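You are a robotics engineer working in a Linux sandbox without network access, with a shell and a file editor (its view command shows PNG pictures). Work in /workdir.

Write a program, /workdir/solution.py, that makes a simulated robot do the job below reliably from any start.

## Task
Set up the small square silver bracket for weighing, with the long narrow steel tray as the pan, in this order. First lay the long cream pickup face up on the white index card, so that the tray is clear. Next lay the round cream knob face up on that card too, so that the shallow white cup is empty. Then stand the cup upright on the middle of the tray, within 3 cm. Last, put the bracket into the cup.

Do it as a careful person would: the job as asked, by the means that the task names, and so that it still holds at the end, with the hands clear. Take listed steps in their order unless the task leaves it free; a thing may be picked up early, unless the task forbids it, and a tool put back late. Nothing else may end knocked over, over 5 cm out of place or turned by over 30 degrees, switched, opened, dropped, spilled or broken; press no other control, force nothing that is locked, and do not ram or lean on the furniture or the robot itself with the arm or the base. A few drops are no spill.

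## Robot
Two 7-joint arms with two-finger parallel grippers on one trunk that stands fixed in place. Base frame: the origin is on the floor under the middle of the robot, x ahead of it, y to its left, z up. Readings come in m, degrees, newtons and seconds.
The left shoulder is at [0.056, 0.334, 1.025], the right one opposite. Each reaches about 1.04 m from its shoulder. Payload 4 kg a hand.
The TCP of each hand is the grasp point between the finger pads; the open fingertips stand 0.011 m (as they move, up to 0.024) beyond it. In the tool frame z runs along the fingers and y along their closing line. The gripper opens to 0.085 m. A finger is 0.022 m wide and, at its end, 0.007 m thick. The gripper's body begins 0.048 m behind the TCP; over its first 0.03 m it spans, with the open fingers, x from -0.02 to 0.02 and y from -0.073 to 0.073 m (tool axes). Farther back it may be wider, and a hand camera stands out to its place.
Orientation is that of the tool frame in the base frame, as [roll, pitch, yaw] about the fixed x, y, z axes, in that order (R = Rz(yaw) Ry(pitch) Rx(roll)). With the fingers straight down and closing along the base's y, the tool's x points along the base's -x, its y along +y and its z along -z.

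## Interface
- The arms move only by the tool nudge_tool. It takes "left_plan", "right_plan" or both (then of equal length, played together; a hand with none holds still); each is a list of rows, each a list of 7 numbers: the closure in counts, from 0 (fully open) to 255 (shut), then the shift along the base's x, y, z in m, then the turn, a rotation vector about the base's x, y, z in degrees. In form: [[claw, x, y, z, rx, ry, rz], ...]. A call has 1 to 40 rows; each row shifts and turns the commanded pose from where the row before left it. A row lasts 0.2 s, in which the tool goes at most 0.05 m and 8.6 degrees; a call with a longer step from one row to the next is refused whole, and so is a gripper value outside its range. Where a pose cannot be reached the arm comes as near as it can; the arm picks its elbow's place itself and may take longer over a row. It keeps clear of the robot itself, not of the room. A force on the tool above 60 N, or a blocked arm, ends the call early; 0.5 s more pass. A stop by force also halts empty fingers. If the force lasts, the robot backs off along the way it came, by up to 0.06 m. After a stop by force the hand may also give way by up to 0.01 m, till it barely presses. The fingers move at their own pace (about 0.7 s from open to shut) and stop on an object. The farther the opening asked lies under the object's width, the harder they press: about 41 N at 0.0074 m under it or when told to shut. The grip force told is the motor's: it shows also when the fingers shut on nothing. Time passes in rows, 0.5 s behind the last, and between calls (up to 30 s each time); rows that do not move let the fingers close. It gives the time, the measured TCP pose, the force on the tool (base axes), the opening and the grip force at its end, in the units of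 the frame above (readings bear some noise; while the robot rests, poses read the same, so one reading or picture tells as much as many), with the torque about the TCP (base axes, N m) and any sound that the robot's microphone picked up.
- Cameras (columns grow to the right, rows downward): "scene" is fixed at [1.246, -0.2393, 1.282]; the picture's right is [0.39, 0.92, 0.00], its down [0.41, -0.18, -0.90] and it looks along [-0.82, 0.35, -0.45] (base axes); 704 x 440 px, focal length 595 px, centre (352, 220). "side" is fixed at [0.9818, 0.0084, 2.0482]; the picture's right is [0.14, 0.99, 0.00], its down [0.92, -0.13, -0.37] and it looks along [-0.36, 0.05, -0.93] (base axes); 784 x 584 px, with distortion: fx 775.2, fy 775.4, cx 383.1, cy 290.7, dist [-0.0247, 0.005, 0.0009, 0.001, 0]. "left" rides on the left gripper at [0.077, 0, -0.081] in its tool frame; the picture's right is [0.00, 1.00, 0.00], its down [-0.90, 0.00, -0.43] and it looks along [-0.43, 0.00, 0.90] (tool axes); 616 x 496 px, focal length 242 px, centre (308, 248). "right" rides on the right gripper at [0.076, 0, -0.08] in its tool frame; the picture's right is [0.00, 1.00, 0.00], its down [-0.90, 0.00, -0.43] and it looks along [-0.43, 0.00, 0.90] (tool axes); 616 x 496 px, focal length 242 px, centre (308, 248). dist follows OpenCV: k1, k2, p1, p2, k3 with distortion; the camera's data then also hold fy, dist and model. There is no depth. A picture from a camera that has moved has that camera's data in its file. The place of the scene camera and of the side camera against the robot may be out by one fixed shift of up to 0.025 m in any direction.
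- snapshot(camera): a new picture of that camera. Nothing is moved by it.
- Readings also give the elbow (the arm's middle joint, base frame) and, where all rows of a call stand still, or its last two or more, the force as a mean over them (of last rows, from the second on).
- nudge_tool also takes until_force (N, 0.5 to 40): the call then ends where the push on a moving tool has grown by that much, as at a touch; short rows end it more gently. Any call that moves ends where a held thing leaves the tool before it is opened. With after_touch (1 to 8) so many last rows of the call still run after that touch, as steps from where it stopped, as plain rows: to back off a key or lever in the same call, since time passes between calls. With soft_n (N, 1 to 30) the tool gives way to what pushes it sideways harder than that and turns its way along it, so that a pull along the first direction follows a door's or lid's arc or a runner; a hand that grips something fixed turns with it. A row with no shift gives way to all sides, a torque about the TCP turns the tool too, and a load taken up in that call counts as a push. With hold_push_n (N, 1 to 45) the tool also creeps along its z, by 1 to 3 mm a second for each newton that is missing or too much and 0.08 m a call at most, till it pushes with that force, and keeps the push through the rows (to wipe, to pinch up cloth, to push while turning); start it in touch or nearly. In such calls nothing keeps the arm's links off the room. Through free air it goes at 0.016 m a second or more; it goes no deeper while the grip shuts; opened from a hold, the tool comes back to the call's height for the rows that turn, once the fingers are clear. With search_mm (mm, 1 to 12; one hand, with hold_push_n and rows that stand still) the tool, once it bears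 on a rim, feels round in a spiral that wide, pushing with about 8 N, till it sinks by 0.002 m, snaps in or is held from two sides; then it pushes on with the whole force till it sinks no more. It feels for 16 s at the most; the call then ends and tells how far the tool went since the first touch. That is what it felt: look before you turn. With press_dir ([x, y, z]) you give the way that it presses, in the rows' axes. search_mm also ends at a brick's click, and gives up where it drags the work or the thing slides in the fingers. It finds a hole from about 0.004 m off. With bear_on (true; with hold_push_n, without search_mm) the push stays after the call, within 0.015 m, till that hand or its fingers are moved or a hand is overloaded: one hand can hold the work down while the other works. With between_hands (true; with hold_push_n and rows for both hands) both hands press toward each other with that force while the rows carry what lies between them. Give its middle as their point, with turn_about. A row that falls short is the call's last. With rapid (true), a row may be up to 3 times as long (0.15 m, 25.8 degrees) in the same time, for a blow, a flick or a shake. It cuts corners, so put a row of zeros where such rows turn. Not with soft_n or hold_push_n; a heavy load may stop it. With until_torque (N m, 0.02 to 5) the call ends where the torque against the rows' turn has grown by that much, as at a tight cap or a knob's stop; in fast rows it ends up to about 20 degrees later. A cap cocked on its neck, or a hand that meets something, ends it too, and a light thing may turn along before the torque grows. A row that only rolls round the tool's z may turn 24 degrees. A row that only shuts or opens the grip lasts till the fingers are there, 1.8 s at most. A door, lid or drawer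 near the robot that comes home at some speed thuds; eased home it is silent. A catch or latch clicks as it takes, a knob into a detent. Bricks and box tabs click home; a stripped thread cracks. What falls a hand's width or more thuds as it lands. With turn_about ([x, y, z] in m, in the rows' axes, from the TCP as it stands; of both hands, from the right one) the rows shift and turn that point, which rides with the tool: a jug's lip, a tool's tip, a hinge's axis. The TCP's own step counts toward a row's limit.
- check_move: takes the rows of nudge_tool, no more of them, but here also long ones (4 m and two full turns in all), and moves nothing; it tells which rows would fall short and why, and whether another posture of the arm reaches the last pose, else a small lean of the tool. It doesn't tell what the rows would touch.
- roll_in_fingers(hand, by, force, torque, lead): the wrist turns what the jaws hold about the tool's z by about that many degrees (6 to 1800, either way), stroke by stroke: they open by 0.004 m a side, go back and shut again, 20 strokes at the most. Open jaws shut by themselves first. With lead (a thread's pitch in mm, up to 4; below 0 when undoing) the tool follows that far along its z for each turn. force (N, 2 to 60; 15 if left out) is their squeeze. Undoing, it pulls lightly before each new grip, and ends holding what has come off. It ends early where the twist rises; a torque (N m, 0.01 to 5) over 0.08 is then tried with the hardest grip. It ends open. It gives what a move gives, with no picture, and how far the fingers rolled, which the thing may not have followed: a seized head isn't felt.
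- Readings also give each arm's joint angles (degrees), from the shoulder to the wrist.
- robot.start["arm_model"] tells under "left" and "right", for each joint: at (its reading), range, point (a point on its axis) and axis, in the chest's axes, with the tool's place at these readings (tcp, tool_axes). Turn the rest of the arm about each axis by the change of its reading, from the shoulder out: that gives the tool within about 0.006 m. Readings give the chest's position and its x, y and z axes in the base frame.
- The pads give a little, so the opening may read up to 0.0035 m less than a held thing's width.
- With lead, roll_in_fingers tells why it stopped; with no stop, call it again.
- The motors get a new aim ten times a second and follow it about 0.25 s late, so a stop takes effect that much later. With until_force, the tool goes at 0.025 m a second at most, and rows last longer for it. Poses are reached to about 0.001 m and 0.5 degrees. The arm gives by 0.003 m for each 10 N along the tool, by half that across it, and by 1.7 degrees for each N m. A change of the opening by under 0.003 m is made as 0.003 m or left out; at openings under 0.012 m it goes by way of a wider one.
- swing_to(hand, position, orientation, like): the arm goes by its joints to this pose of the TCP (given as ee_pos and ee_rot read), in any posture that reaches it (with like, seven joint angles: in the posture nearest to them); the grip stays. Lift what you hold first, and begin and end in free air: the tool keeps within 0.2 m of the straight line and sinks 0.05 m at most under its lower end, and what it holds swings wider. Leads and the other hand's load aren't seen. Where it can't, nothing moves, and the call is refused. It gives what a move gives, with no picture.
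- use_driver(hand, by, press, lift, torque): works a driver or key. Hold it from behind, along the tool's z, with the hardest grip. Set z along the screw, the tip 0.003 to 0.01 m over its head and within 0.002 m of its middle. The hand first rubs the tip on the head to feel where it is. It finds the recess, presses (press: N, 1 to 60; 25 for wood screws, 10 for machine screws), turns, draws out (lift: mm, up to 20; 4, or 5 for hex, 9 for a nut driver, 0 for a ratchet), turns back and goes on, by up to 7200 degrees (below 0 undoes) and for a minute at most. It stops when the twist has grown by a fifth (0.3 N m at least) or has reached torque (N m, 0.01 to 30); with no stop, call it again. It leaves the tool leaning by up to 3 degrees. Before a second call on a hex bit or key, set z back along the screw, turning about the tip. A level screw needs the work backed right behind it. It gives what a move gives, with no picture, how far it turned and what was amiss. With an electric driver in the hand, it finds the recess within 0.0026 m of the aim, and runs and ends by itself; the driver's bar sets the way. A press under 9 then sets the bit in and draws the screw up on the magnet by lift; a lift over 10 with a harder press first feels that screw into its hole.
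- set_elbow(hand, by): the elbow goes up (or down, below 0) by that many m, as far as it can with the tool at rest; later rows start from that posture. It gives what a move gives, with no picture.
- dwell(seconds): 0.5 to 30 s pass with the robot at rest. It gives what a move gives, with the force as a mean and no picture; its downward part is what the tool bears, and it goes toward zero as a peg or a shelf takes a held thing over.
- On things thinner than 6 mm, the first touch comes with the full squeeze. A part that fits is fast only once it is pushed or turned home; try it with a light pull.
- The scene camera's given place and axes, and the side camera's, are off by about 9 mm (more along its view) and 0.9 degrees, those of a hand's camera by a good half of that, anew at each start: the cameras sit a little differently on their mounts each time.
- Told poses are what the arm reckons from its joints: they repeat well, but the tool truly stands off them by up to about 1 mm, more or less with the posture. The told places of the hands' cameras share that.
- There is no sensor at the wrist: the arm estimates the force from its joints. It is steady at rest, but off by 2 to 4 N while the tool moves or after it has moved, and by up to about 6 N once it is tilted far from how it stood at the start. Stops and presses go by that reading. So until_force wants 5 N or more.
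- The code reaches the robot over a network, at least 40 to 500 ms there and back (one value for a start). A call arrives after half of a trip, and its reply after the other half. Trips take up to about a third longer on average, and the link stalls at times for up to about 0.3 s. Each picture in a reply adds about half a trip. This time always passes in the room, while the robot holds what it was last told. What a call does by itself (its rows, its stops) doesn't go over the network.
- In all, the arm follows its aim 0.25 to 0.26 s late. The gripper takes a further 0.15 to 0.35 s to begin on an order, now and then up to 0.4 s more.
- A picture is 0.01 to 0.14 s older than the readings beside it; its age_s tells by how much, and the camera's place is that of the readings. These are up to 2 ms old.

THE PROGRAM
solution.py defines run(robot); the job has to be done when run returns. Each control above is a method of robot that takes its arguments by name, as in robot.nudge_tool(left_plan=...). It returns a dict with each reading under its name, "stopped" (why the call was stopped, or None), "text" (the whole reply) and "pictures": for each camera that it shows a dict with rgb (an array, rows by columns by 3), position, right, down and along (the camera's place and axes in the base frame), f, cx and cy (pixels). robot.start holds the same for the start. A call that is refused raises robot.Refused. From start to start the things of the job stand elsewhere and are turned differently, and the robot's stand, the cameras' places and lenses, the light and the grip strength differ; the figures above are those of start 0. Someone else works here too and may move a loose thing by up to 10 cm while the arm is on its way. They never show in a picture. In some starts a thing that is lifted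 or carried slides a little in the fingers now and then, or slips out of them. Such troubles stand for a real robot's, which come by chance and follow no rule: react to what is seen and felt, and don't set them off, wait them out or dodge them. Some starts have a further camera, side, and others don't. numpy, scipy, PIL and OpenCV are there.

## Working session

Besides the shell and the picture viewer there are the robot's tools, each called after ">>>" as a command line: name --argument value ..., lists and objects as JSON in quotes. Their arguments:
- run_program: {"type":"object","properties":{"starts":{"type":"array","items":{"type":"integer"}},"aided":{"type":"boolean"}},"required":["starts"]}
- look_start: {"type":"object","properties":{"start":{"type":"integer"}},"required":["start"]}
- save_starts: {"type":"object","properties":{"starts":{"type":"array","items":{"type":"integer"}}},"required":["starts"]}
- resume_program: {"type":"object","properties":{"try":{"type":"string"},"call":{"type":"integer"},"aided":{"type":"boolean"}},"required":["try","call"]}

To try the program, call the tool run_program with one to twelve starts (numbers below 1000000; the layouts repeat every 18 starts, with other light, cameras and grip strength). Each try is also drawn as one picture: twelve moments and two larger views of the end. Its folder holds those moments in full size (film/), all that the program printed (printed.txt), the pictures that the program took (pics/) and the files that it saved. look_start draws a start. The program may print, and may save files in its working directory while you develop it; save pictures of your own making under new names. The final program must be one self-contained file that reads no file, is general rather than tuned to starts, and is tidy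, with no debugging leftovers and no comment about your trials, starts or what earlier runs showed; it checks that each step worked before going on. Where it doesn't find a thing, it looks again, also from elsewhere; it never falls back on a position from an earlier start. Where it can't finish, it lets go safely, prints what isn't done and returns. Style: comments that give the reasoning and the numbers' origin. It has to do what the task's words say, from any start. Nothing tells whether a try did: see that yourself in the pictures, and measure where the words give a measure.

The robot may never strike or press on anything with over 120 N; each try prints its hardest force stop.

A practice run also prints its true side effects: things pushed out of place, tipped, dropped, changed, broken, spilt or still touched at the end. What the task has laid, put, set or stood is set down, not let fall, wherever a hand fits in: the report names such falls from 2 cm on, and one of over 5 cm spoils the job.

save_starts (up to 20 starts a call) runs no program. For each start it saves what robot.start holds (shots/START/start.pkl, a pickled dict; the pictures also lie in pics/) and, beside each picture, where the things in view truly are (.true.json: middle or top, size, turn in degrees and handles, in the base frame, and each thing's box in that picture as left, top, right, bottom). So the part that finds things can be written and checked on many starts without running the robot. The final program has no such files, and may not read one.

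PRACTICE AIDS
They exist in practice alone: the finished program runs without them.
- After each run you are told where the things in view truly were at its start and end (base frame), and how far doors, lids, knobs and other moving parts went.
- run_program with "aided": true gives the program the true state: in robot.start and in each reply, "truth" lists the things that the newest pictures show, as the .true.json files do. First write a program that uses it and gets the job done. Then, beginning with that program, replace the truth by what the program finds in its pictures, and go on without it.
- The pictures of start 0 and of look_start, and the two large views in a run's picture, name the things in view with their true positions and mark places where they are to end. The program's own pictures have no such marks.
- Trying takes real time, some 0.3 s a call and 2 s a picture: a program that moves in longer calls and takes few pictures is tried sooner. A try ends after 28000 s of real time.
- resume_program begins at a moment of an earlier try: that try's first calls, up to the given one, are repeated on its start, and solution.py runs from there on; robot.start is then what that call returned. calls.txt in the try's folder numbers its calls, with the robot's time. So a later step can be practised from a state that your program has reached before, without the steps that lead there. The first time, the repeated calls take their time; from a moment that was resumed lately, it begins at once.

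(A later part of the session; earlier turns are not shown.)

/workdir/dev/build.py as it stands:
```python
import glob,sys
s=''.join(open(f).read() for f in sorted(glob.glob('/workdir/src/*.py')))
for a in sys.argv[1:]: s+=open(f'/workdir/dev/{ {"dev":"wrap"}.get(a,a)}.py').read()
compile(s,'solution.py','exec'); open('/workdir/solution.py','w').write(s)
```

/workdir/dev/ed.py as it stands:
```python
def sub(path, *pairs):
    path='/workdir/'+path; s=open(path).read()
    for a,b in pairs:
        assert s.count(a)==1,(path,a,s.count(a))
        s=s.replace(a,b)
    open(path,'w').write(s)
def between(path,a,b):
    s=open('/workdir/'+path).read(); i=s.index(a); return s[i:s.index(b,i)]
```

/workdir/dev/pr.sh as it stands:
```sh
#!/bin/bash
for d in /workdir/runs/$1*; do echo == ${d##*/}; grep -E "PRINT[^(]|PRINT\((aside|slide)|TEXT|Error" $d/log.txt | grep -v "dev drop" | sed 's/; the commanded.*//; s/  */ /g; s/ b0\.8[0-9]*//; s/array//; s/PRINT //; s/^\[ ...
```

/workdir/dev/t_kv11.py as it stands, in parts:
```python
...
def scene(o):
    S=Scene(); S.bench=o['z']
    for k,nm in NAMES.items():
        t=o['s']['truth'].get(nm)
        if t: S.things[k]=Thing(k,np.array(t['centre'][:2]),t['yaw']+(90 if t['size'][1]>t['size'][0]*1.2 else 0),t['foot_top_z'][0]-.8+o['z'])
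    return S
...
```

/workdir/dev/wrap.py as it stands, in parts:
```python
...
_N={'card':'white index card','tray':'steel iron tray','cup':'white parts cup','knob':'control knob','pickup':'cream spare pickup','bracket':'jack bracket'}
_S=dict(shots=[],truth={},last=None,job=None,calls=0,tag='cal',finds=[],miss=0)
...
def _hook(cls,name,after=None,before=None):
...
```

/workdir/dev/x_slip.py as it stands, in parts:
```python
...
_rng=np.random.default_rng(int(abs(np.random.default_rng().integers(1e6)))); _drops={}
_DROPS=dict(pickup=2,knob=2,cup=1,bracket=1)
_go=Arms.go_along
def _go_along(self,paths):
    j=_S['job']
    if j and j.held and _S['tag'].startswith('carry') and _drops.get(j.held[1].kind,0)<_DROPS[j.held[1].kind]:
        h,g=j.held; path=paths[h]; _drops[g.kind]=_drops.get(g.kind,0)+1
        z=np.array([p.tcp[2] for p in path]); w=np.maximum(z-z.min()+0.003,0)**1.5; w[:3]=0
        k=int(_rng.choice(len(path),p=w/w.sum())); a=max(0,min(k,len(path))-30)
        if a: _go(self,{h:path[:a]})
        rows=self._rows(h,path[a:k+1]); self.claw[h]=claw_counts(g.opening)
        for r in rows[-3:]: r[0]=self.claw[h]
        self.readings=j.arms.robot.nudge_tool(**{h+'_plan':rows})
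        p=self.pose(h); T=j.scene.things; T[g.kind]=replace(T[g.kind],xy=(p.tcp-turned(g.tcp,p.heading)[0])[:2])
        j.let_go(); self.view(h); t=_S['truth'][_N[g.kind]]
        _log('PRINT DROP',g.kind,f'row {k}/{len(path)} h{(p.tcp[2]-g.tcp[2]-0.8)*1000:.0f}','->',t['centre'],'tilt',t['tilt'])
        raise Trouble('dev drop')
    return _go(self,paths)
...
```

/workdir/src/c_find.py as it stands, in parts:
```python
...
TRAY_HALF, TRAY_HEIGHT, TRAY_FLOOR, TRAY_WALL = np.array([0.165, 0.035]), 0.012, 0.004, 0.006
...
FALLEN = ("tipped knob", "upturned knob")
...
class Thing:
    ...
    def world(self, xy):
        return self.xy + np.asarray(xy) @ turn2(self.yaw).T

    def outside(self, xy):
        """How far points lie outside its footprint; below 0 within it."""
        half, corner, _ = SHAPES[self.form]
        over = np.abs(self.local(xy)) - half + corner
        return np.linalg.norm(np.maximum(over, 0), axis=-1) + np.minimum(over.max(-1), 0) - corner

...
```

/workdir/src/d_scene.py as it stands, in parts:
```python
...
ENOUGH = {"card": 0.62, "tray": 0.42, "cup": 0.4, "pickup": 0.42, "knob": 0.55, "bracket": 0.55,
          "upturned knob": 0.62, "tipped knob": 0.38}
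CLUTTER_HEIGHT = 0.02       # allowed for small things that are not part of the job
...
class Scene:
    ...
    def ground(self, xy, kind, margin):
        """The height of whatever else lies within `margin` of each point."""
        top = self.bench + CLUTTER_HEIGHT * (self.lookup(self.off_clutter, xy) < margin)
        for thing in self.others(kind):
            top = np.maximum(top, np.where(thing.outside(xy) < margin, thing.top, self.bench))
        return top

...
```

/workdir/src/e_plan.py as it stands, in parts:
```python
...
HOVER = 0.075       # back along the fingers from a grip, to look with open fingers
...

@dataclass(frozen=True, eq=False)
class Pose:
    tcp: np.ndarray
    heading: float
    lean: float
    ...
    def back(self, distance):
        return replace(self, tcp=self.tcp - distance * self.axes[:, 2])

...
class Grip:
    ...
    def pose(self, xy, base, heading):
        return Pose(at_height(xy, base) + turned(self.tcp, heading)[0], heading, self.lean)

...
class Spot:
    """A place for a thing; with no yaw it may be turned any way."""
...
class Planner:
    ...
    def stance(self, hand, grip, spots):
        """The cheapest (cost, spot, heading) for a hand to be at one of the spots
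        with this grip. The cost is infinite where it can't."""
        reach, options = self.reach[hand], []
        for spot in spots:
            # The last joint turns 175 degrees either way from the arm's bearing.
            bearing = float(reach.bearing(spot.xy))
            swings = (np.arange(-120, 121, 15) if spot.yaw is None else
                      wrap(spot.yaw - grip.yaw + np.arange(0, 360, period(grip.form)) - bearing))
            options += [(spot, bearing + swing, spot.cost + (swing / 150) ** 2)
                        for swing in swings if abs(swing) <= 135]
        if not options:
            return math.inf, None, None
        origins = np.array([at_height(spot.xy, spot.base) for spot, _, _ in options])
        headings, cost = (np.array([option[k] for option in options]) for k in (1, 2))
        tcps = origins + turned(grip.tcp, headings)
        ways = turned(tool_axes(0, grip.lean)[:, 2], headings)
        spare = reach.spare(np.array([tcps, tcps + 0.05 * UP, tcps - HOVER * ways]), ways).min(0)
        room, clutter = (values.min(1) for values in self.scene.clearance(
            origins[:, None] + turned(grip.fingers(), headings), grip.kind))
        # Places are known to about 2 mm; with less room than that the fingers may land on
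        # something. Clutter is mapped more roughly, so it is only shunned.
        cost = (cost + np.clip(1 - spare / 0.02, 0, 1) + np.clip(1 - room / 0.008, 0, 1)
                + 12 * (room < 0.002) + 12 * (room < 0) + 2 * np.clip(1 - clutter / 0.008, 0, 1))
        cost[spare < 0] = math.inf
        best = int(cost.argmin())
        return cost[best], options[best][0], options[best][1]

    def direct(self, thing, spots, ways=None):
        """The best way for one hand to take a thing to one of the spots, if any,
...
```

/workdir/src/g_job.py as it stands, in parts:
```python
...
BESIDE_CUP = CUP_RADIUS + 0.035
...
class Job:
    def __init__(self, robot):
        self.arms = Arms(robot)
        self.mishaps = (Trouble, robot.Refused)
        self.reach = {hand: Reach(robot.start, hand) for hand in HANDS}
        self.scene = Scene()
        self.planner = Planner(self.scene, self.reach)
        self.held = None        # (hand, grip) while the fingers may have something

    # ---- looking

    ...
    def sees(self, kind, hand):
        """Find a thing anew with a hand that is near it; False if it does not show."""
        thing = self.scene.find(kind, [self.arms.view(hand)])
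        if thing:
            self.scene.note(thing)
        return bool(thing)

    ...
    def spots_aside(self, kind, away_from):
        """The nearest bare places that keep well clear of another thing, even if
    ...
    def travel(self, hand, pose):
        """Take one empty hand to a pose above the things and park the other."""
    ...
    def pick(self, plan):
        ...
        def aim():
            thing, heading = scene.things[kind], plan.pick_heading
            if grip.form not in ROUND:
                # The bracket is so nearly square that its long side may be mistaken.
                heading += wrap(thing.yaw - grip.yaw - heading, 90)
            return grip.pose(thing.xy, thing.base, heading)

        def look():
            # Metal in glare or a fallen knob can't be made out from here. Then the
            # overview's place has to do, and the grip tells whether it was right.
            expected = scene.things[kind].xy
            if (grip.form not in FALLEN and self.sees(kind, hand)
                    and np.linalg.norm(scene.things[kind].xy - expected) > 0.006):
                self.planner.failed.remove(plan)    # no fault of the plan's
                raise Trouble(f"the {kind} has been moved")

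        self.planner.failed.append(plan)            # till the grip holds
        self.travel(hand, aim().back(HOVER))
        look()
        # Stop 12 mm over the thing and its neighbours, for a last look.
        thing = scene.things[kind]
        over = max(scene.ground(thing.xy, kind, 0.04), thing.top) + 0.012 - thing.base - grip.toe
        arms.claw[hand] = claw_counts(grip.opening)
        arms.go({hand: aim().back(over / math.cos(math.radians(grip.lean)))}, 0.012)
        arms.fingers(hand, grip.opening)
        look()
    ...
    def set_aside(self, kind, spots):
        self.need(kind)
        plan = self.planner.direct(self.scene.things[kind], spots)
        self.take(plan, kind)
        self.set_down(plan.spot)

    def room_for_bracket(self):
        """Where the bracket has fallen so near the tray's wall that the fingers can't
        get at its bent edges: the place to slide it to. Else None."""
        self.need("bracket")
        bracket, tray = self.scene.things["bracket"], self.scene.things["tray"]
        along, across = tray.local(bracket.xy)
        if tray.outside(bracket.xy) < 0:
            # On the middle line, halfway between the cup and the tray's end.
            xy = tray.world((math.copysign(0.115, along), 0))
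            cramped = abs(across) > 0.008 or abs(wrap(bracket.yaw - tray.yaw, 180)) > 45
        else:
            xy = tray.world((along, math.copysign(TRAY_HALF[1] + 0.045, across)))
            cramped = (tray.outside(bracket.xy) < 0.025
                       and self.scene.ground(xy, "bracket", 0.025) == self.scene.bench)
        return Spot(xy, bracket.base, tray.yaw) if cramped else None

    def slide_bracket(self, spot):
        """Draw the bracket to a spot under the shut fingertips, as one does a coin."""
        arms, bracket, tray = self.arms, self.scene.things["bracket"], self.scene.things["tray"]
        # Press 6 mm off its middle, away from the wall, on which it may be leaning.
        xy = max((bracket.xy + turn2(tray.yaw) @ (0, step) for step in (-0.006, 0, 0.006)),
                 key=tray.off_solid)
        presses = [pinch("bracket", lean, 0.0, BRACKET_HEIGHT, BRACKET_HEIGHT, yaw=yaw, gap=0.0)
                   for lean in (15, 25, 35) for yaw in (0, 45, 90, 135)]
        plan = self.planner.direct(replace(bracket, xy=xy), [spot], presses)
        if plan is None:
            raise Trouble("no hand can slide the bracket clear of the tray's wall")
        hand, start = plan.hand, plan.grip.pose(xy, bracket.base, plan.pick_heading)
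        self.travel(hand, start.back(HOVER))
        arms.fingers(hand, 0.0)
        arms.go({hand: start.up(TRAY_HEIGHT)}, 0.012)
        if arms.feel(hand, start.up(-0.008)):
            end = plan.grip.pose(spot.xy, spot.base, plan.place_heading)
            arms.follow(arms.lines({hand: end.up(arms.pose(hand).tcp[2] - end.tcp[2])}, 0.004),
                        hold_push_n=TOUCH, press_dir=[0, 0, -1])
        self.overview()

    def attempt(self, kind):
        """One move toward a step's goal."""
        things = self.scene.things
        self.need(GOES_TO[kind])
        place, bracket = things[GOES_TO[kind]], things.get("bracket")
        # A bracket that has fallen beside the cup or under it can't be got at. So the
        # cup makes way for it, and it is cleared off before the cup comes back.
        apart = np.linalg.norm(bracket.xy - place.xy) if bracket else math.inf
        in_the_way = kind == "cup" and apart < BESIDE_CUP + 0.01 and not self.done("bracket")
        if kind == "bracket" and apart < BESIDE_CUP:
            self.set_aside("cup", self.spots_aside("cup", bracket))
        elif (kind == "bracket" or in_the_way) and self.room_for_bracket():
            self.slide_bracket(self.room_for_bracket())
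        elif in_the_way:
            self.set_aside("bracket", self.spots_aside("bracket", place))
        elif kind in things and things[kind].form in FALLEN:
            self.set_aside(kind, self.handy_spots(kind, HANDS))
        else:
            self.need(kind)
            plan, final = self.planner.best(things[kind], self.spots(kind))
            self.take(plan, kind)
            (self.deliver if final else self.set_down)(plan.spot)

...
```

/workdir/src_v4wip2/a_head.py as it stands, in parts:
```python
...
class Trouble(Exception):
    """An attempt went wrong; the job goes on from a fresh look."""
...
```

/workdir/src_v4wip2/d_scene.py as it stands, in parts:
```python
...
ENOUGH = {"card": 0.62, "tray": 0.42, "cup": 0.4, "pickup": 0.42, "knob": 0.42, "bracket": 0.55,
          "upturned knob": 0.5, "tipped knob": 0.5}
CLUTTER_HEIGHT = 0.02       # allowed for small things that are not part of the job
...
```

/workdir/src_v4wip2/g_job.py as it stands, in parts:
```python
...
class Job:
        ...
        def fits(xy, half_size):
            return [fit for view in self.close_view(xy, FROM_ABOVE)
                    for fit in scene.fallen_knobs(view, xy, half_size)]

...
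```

View /workdir/pics/show.png

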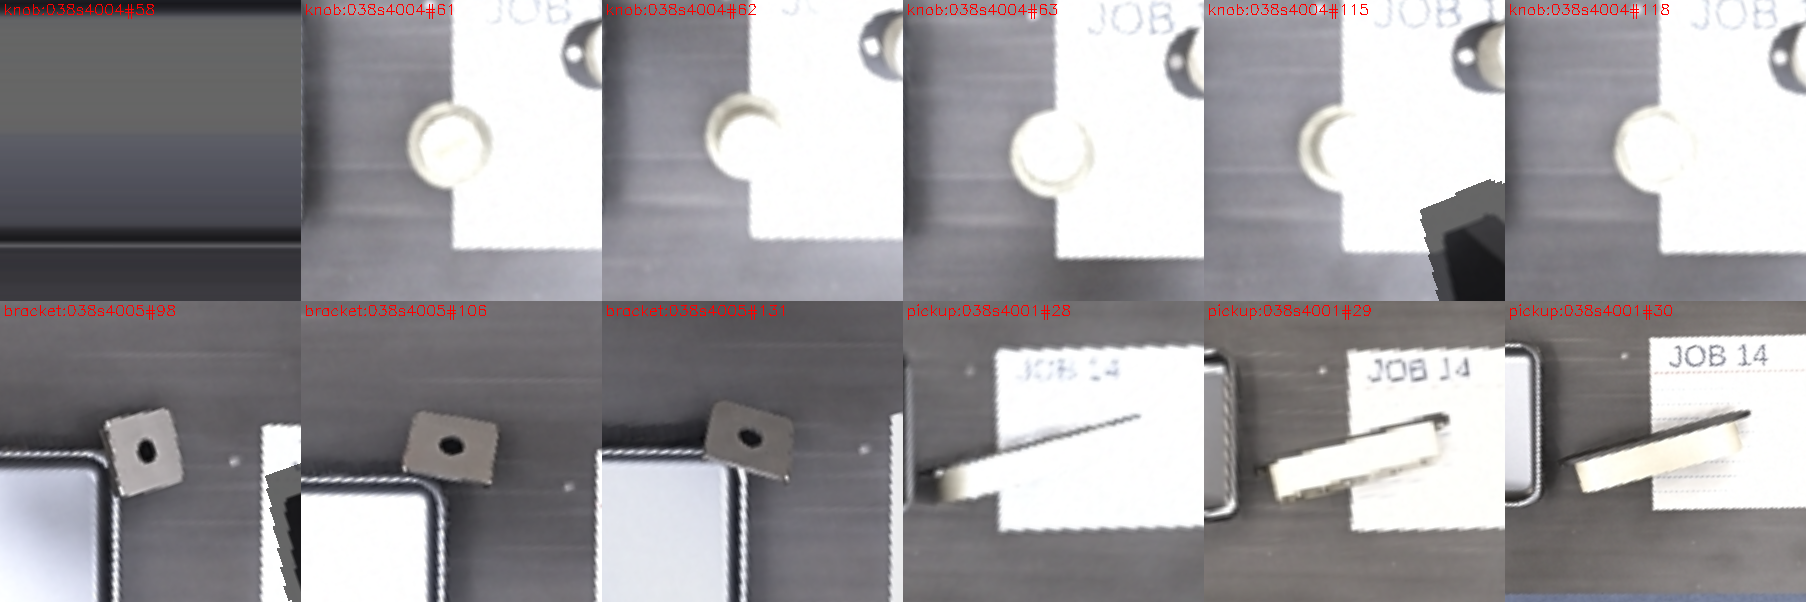

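```bash
cd /workdir && sed 's/  */ /g; s/ b0\.8[0-9]*//' runs/038_start4003/log.txt | grep -E "pickup|feel|grip|STOP" | grep -E "c(3[0-9]|12[4-9]|13[0-3]|15[5-9]|16[0-4]|18[5-9]|19[0-5])\]" | cut -c1-140; echo; sed 's/  */ /g; s/ b0\.8[0-9]*//' runs/038_start4006/log.txt | grep -E "bracket|feel|grip|STOP" | grep -E "c3(0[5-9]|1[0-6])\]" | cut -c1-140; for d in 020_start2037 020_start2047 020_start6; do grep -B4 "Looking again: stopped" runs/$d/log.txt | grep PLAN -o; grep -E "PLAN|again: stopped" runs/$d/log.txt | grep -B1 stopped | cut -c1-60; done
```

```text
[ 78.1 c31] feel True above goal 11.9 [1.7, -1.6, 1.5]
[ 78.1 c31] find#11/12 pickup [0.6543 0.0853] 93 sc0.62 seen1.00 | err [-0.7 1.3] dz0.3 yaw0 tilt0
[ 78.1 c31] PLAN True ('right', 'pickup', 'lean', 15, 'toe', 0.004, 'yaw', 0, 'gap', 0.008, 'h', 93, 90, array([ 0.668, -0.18 ]), 1.62)
[ 90.5 c34] find#12/1 pickup [0.6547 0.085 ] 94 sc0.77 seen0.97 | err [-0.3 1. ] dz0.3 yaw1 tilt0
[ 93.5 c35] TRUE MOVE cream spare pickup [0.655, 0.084, 0.811] 93.0 -> [0.655, -0.012, 0.811] 92.0 tilt 0
[ 94.8 c37] find#13/1 pickup None
[ 99.9 c38] feel False above goal 0.4 [0.6, -2.9, 2.3]
[101.5 c39] grip 0.0106 0.1 [0.6549 0.0797 0.8344]
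[101.5 c39] PRINT Looking again: the pickup is not squarely between the fingers
[267.5 c125] PLAN True ('right', 'pickup', 'lean', 0, 'toe', 0.005, 'yaw', 90, 'gap', 0.008, 'h', 1, 0, array([ 0.668, -0.196]), 3.03)
[277.1 c128] find#42/1 pickup [ 0.6573 -0.0956] 98 sc0.45 seen0.86 | err [-5.7 2.4] dz0.3 yaw8 tilt13
[281.2 c131] find#43/1 pickup [ 0.6551 -0.0957] 100 sc0.40 seen0.95 | err [-7.9 2.3] dz0.3 yaw10 tilt13
[286.0 c132] feel False above goal -0.6 [1.1, -0.7, 1.8]
[287.7 c133] grip 0.0623 1.0 [ 0.6555 -0.0947 0.8226]
[287.7 c133] PRINT Looking again: the pickup is not squarely between the fingers
[330.5 c157] PLAN True ('left', 'pickup', 'lean', 20, 'toe', 0.0092, 'yaw', 90, 'gap', 0.008, 'h', -17, -10, array([ 0.6395, -0.178 ]), 9.22
[338.4 c159] find#52/1 pickup [ 0.6688 -0.0895] 74 sc0.52 seen0.84 | err [-1.2 2.5] dz0.3 yaw1 tilt15
[342.5 c162] find#53/1 pickup [ 0.6672 -0.0896] 76 sc0.44 seen0.99 | err [-2.8 2.4] dz0.3 yaw3 tilt15
[346.8 c163] feel False above goal 0.2 [2.1, 0.0, 0.9]
[348.5 c164] grip 0.0779 31.3 [ 0.6683 -0.0894 0.8288]
[348.5 c164] PRINT Looking again: the pickup is not squarely between the fingers
[383.3 c186] PLAN True ('right', 'pickup', 'lean', 25, 'toe', 0.0092, 'yaw', 0, 'gap', 0.008, 'h', 69, 90, array([ 0.6673, -0.1784]), 6.09)
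[393.8 c189] find#61/1 pickup [ 0.6691 -0.0928] 73 sc0.63 seen0.98 | err [-0.9 1.2] dz0.3 yaw0 tilt14
[397.2 c192] find#62/1 pickup [ 0.6685 -0.0945] 73 sc0.53 seen0.97 | err [-1.5 -0.5] dz0.3 yaw0 tilt14
[401.7 c193] feel False above goal 0.4 [0.4, -3.2, 1.0]
[403.6 c194] grip 0.0205 27.3 [ 0.6679 -0.0966 0.8359]
[406.5 c195] grip 0.0205 27.2 [ 0.6678 -0.1816 0.8473]

[596.2 c307] PLAN True ('left', 'bracket', 'lean', 15, 'toe', 0.0008, 'yaw', 90, 'gap', 0.008, 'h', -56, -22, array([0.6551, 0.0899]), 1.04)
[605.8 c310] find#106/1 bracket [0.7801 0.1337] 34 sc0.93 seen1.00 | err [0.1 1.7] dz0.6 yaw1 tilt0
[608.4 c311] TRUE MOVE jack bracket [0.78, 0.132, 0.802] 33.0 -> [0.808, 0.174, 0.802] 33.0 tilt 0
[609.8 c313] find#107/1 bracket None
[614.3 c314] feel True above goal 9.5 [0.5, 1.0, 1.2]
[617.1 c316] grip 0.0163 0.1 [0.7813 0.1306 0.827 ]
[617.1 c316] PRINT Looking again: the bracket is not squarely between the fingers
[158.1 c62] PLAN True ('left', 'cup', 'lean', 0, 'toe', 0.01
[176.8 c70] PRINT Looking again: stopped in row 23 (left han
[142.9 c59] PLAN True ('left', 'knob', 'lean', 10, 'toe', 0.
[164.1 c67] PRINT Looking again: stopped in row 32 (left han
[110.2 c44] PLAN True ('right', 'pickup', 'lean', 15, 'toe',
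[133.3 c53] PRINT Looking again: stopped in row 14 (right ha
```

```bash
cd /workdir && python3 - <<'EOF'
exec(open('/workdir/dev/ed.py').read())
sub('src/d_scene.py',('"upturned knob": 0.62','"upturned knob": 0.5'))
sub('src/g_job.py',
('''        self.held = None        # (hand, grip) while the fingers may have something
''','''        self.held = None        # (hand, grip) while the fingers may have something
        self.just_slid = False
'''),
(between('src/g_job.py','        def look():','        self.travel(hand, aim().back(HOVER))'),
'''        def look():
            expected = scene.things[kind].xy
            if grip.form in FALLEN:
                return      # it can't be made out from here
            # Glare may hide a thing from here as well. If it has still been found at
            # its place after one such attempt, the grip has to tell.
            if not self.sees(kind, hand) and not retry:
                raise Trouble(f"the {kind} is not seen where it was")
            if np.linalg.norm(scene.things[kind].xy - expected) > 0.012:
                self.planner.failed.remove(plan)    # no fault of the plan's
                raise Trouble(f"the {kind} has been moved")

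        retry = any(failed.grip.kind == kind for failed in self.planner.failed)
        self.planner.failed.append(plan)            # till the grip holds
'''),
('''        hand, start = plan.hand, plan.grip.pose(xy, bracket.base, plan.pick_heading)
''','''        hand, start = plan.hand, plan.grip.pose(xy, bracket.base, plan.pick_heading)
'''),
('''        if kind == "bracket" and apart < BESIDE_CUP:
            self.set_aside("cup", self.spots_aside("cup", bracket))
        elif (kind == "bracket" or in_the_way) and self.room_for_bracket():
            self.slide_bracket(self.room_for_bracket())
''','''        # A bracket that leans on the tray may not slide, so sliding and gripping take turns.
        may_slide, self.just_slid = not self.just_slid, False
        if kind == "bracket" and apart < BESIDE_CUP:
            self.set_aside("cup", self.spots_aside("cup", bracket))
        elif (kind == "bracket" or in_the_way) and may_slide and self.room_for_bracket():
            self.just_slid = True
            self.slide_bracket(self.room_for_bracket())
'''))
EOF
python3 dev/build.py dev
```

```text
(no output)
```

>>> resume_program --try "038_start4005" --call 288 --aided true

```text
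start 4005: the program ran to its end; ended at 912 s after 143 calls; force stops 0; side effects: none; picture: runs/039_start4005/film.png
truly, at the start (base frame, m): cream spare pickup middle [0.702, -0.056, 0.811], turned -115.0 degrees; white index card middle [0.705, -0.24, 0.8], turned -90.0 degrees; control knob middle [0.725, 0.28, 0.81], turned -90.0 degrees; white parts cup middle [0.725, 0.28, 0.815], turned -90.0 degrees; steel iron tray top [0.705, 0.03, 0.804], turned -90.0 degrees; jack bracket middle [0.789, -0.335, 0.802], turned -93.0 degrees; steel iron tray middle [0.705, 0.03, 0.806], turned -90.0 degrees
truly, at the end (base frame, m): cream spare pickup middle [0.719, -0.233, 0.808], turned -91.0 degrees; white index card middle [0.708, -0.241, 0.8], turned -90.0 degrees; control knob middle [0.689, -0.265, 0.806], turned -86.0 degrees; white parts cup middle [0.707, 0.04, 0.827], turned -79.0 degrees; steel iron tray top [0.705, 0.03, 0.804], turned -90.0 degrees; jack bracket middle [0.739, -0.142, 0.808], turned -79.0 degrees
truly, parts that move: third tuning peg turns from 0 (shut) to 360 (open) degrees: 0 at the start, 0 to 0 on the way, 0 at the end; second tuning peg turns from 0 (shut) to 360 (open) degrees: 0 at the start, 0 to 0 on the way, 0 at the end; first tuning peg turns from 0 (shut) to 360 (open) degrees: 0 at the start, 0 to 0 on the way, 0 at the end; ink pad lid turns from 0 (shut) to 115 (open) degrees: -0 at the start, -0 to -0 on the way, -0 at the end; third string post turns from 0 (shut) to 360 (open) degrees: 0 at the start, 0 to 0 on the way, 0 at the end
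```

>>> resume_program --try "038_start4004" --call 153 --aided true

```text
start 4004: the program ran to its end; ended at 595 s after 137 calls; force stops 0; side effects: knob tipped; picture: runs/040_start4004/film.png
truly, at the start (base frame, m): cream spare pickup middle [0.755, 0.0, 0.811], turned -90.0 degrees; white index card middle [0.755, -0.19, 0.8], turned -90.0 degrees; control knob middle [0.775, 0.33, 0.81], turned -90.0 degrees; white parts cup middle [0.775, 0.33, 0.815], turned -90.0 degrees; steel iron tray top [0.755, 0.08, 0.804], turned -90.0 degrees; jack bracket middle [0.858, 0.135, 0.802], turned -42.0 degrees; steel iron tray middle [0.755, 0.08, 0.806], turned -90.0 degrees
truly, at the end (base frame, m): cream spare pickup middle [0.771, -0.198, 0.808], turned -90.0 degrees; white index card middle [0.755, -0.19, 0.8], turned -90.0 degrees; control knob middle [0.746, -0.126, 0.806], turned 120.0 degrees; white parts cup middle [0.775, 0.33, 0.815], turned -90.0 degrees; steel iron tray top [0.755, 0.08, 0.804], turned -90.0 degrees; jack bracket middle [0.858, 0.135, 0.802], turned -42.0 degrees
truly, parts that move: third tuning peg turns from 0 (shut) to 360 (open) degrees: 0 at the start, 0 to 0 on the way, 0 at the end; first tuning peg turns from 0 (shut) to 360 (open) degrees: 0 at the start, 0 to 0 on the way, 0 at the end; second tuning peg turns from 0 (shut) to 360 (open) degrees: 0 at the start, 0 to 0 on the way, 0 at the end; ink pad lid turns from 0 (shut) to 115 (open) degrees: -0 at the start, -0 to -0 on the way, -0 at the end; third string post turns from 0 (shut) to 360 (open) degrees: 0 at the start, 0 to 0 on the way, 0 at the end; second string post turns from 0 (shut) to 360 (open) degrees: 0 at the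 start, 0 to 0 on the way, 0 at the end; first string post turns from 0 (shut) to 360 (open) degrees: 0 at the start, 0 to 0 on the way, 0 at the end
```

```bash
cd /workdir && dev/pr.sh 039; dev/pr.sh 040; cat > dev/x_seed.py <<'EOF'

# dev only: on a resume, give the job the last place that it would have had
def _seed(s,r):
    for k in s.scene.missing:
        T=_S['truth'][_N[k]]; s.scene.things[k]=Thing(k,np.array(T['centre'][:2])+[0.015,-0.02],0,s.scene.bench)
_hook(Job,'prepare',_seed)
EOF
python3 dev/build.py dev x_seed
```

```text
== 039_start4005
[c85] LA: the bracket has not been found
[c143] Not done: put the bracket into the cup
== 040_start4004
[c86] LA: the knob has not been found
[c137] Not done: lay the knob face up on the card; stand the cup on the middle of the tray; put the bracket in
```

>>> resume_program --try "038_start4005" --call 288 --aided true

```text
start 4005: the program ran to its end; ended at 1103 s after 242 calls; force stops 0; side effects: none; picture: runs/041_start4005/film.png
truly, at the start (base frame, m): cream spare pickup middle [0.702, -0.056, 0.811], turned -115.0 degrees; white index card middle [0.705, -0.24, 0.8], turned -90.0 degrees; control knob middle [0.725, 0.28, 0.81], turned -90.0 degrees; white parts cup middle [0.725, 0.28, 0.815], turned -90.0 degrees; steel iron tray top [0.705, 0.03, 0.804], turned -90.0 degrees; jack bracket middle [0.789, -0.335, 0.802], turned -93.0 degrees; steel iron tray middle [0.705, 0.03, 0.806], turned -90.0 degrees
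truly, at the end (base frame, m): cream spare pickup middle [0.719, -0.233, 0.808], turned -91.0 degrees; white index card middle [0.708, -0.241, 0.8], turned -90.0 degrees; control knob middle [0.689, -0.265, 0.806], turned -86.0 degrees; white parts cup middle [0.706, 0.04, 0.827], turned -79.0 degrees; steel iron tray top [0.704, 0.03, 0.804], turned -90.0 degrees; jack bracket middle [0.738, -0.142, 0.81], turned -117.0 degrees
truly, parts that move: third tuning peg turns from 0 (shut) to 360 (open) degrees: 0 at the start, 0 to 0 on the way, 0 at the end; second tuning peg turns from 0 (shut) to 360 (open) degrees: 0 at the start, 0 to 0 on the way, 0 at the end; first tuning peg turns from 0 (shut) to 360 (open) degrees: 0 at the start, 0 to 0 on the way, 0 at the end; ink pad lid turns from 0 (shut) to 115 (open) degrees: -0 at the start, -0 to -0 on the way, -0 at the end; third string post turns from 0 (shut) to 360 (open) degrees: 0 at the start, 0 to 0 on the way, 0 at the end
```

>>> resume_program --try "038_start4004" --call 153 --aided true

```text
start 4004: the program ran to its end; ended at 690 s after 144 calls; force stops 0; side effects: none; picture: runs/042_start4004/film.png
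truly, at the start (base frame, m): cream spare pickup middle [0.755, 0.0, 0.811], turned -90.0 degrees; white index card middle [0.755, -0.19, 0.8], turned -90.0 degrees; control knob middle [0.775, 0.33, 0.81], turned -90.0 degrees; white parts cup middle [0.775, 0.33, 0.815], turned -90.0 degrees; steel iron tray top [0.755, 0.08, 0.804], turned -90.0 degrees; jack bracket middle [0.858, 0.135, 0.802], turned -42.0 degrees; steel iron tray middle [0.755, 0.08, 0.806], turned -90.0 degrees
truly, at the end (base frame, m): cream spare pickup middle [0.772, -0.198, 0.808], turned -90.0 degrees; white index card middle [0.755, -0.19, 0.8], turned -90.0 degrees; control knob middle [0.74, -0.169, 0.806], turned -144.0 degrees; white parts cup middle [0.757, 0.082, 0.827], turned -87.0 degrees; steel iron tray top [0.755, 0.08, 0.804], turned -90.0 degrees; jack bracket middle [0.755, 0.081, 0.818], turned -59.0 degrees
truly, parts that move: third tuning peg turns from 0 (shut) to 360 (open) degrees: 0 at the start, 0 to 0 on the way, 0 at the end; first tuning peg turns from 0 (shut) to 360 (open) degrees: 0 at the start, 0 to 0 on the way, 0 at the end; second tuning peg turns from 0 (shut) to 360 (open) degrees: 0 at the start, 0 to 0 on the way, 0 at the end; ink pad lid turns from 0 (shut) to 115 (open) degrees: -0 at the start, -0 to -0 on the way, -0 at the end; third string post turns from 0 (shut) to 360 (open) degrees: 0 at the start, 0 to 0 on the way, 0 at the end; second string post turns from 0 (shut) to 360 (open) degrees: 0 at the start, 0 to 0 on the way, 0 at the end; first string post turns from 0 (shut) to 360 (open) degrees: 0 at the start, 0 to 0 on the way, 0 at the end; fourth string post turns from 0 (shut) to 360 (open) degrees: -0 at the start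, -0 to -0 on the way, -0 at the end
```

```bash
cd /workdir && dev/pr.sh 041; dev/pr.sh 042; grep "PRINT(knob" runs/042*/log.txt | cut -c1-140 | head -8
```

```text
== 041_start4005
[c47] PRINT(slide) [ 0.7851 -0.1409]
[c113] LA: the bracket has not been found
[c177] LA: the bracket has not been found
[c242] Not done: put the bracket into the cup
== 042_start4004
[c73] PRINT(aside) knob
[c73] right left upturned knob lean 55 flip -75 h -64 -97 [0.729 0.429] 9.7
[c144] All four steps are done.
[500.3 c67]    PRINT(knob)#28/3 upturned knob [ 0.747  -0.1255] 0 b0.8005 sc0.66 seen0.95 | err [1.  0.5] dz0.5 yaw0 tilt179
[509.8 c73]    PRINT(knob)#31/3 upturned knob [ 0.7472 -0.1255] 0 b0.8005 sc0.64 seen0.98 | err [1.2 0.5] dz0.5 yaw0 tilt179
[683.2 c143]    PRINT(knob)#51/3 knob [ 0.7409 -0.1687] 0 b0.8005 sc0.75 seen0.91 | err [0.9 0.3] dz0.5 yaw0 tilt0
```

```bash
cd /workdir && python3 - <<'EOF'
exec(open('/workdir/dev/ed.py').read())
sub('src/g_job.py',
('''            xy = tray.world((along, math.copysign(TRAY_HALF[1] + 0.045, across)))
            cramped = (tray.outside(bracket.xy) < 0.025
                       and self.scene.ground(xy, "bracket", 0.025) == self.scene.bench)
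''','''            # Outside it may lean steeply on the wall, so a grip comes first if one fits.
            xy = tray.world((along, math.copysign(TRAY_HALF[1] + 0.045, across)))
            plan = self.planner.direct(bracket, [Spot(xy, bracket.base)])
            cramped = (tray.outside(bracket.xy) < 0.025 and plan and plan.cost > CRAMPED
                       and self.scene.ground(xy, "bracket", 0.025) == self.scene.bench)
'''))
sub('src/e_plan.py',
('''+ 12 * (room < 0.002) + 12 * (room < 0) + 2 * np.clip(1 - clutter / 0.008, 0, 1))''','''+ CRAMPED * (room < 0.002) + CRAMPED * (room < 0)
                + 2 * np.clip(1 - clutter / 0.008, 0, 1))'''),
('''

@dataclass(frozen=True, eq=False)
class Pose:''','''# Plans are compared by their costs, of which a slight drawback adds about 1.
CRAMPED = 12.0      # the cost of too little room for the fingers


@dataclass(frozen=True, eq=False)
class Pose:'''))
EOF
python3 dev/build.py dev x_seed
```

```text
(no output)
```

>>> resume_program --try "038_start4005" --call 288 --aided true

```text
start 4005: the program ran to its end; ended at 843 s after 77 calls; force stops 0; side effects: none; picture: runs/043_start4005/film.png
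truly, at the start (base frame, m): cream spare pickup middle [0.702, -0.056, 0.811], turned -115.0 degrees; white index card middle [0.705, -0.24, 0.8], turned -90.0 degrees; control knob middle [0.725, 0.28, 0.81], turned -90.0 degrees; white parts cup middle [0.725, 0.28, 0.815], turned -90.0 degrees; steel iron tray top [0.705, 0.03, 0.804], turned -90.0 degrees; jack bracket middle [0.789, -0.335, 0.802], turned -93.0 degrees; steel iron tray middle [0.705, 0.03, 0.806], turned -90.0 degrees
truly, at the end (base frame, m): cream spare pickup middle [0.719, -0.233, 0.808], turned -91.0 degrees; white index card middle [0.708, -0.241, 0.8], turned -90.0 degrees; control knob middle [0.689, -0.265, 0.806], turned -86.0 degrees; white parts cup middle [0.707, 0.04, 0.827], turned -79.0 degrees; steel iron tray top [0.705, 0.03, 0.804], turned -90.0 degrees; jack bracket middle [0.702, 0.043, 0.818], turned -24.0 degrees
truly, parts that move: third tuning peg turns from 0 (shut) to 360 (open) degrees: 0 at the start, 0 to 0 on the way, 0 at the end; second tuning peg turns from 0 (shut) to 360 (open) degrees: 0 at the start, 0 to 0 on the way, 0 at the end; first tuning peg turns from 0 (shut) to 360 (open) degrees: 0 at the start, 0 to 0 on the way, 0 at the end; ink pad lid turns from 0 (shut) to 115 (open) degrees: -0 at the start, -0 to -0 on the way, -0 at the end
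```

```bash
cd /workdir && dev/pr.sh 043; sed 's/  */ /g; s/ b0\.8[0-9]*//' runs/043*/log.txt | grep -E "bracket|feel|grip|STOP" | sed -n 4,24p | cut -c1-140
```

```text
== 043_start4005
[c77] All four steps are done.
[715.6 c31] find#11/12 bracket None
[732.3 c38] find#15/4 bracket None
[754.9 c41] find#16/1 bracket [ 0.7387 -0.1411] 102 sc0.85 seen1.00 | err [-0.3 0.9] dz0.6 yaw1 tilt32
[763.5 c47] PLAN True ('left', 'bracket', 'lean', 35, 'toe', 0.0008, 'yaw', 0, 'gap', 0.008, 'h', -78, -25, array([0.7061, 0.0394]), 10.49)
[775.2 c50] find#20/1 bracket [ 0.7392 -0.1427] 14 sc0.68 seen1.00 | err [ 0.2 -0.7] dz0.6 yaw-87 tilt32
[779.8 c53] find#21/1 bracket [ 0.738 -0.1417] 11 sc0.78 seen1.00 | err [-1. 0.3] dz0.6 yaw-90 tilt32
[787.8 c54] feel True above goal 8.1 [0.4, -1.2, 1.1]
[792.7 c56] grip 0.0208 18.5 [ 0.7387 -0.1474 0.8268]
[797.2 c57] grip 0.0208 18.4 [0.7082 0.039 0.8754]
[797.2 c58] INHAND bracket [-4. 0.6 0.1] tilt 32 yaw 0
[803.1 c59] feel False above goal -0.9 [-0.1, -1.0, 0.9]
[809.6 c63] find#23/1 bracket [0.7013 0.0433] -23 sc0.84 seen1.00 | err [-0.7 0.3] dz0.6 yaw1 tilt0
[816.4 c69] find#27/4 bracket [0.7017 0.0431] 155 sc0.57 seen1.00 | err [-0.3 0.1] dz0.6 yaw-1 tilt0
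```

```bash
cd /workdir && cp -r src src_v5 && sed -i 's/_DROPS=dict(pickup=2,knob=2,cup=1,bracket=1)/_DROPS=dict(pickup=1,knob=1,cup=1,bracket=1)/; s/w=np.maximum(z-z.min()+0.003,0)\*\*1.5; w\[:3\]=0/w=np.maximum(z-z.min()+0.008,0); w[:2]=0/' dev/x_slip.py && python3 dev/build.py dev x_slip
```

```text
(no output)
```

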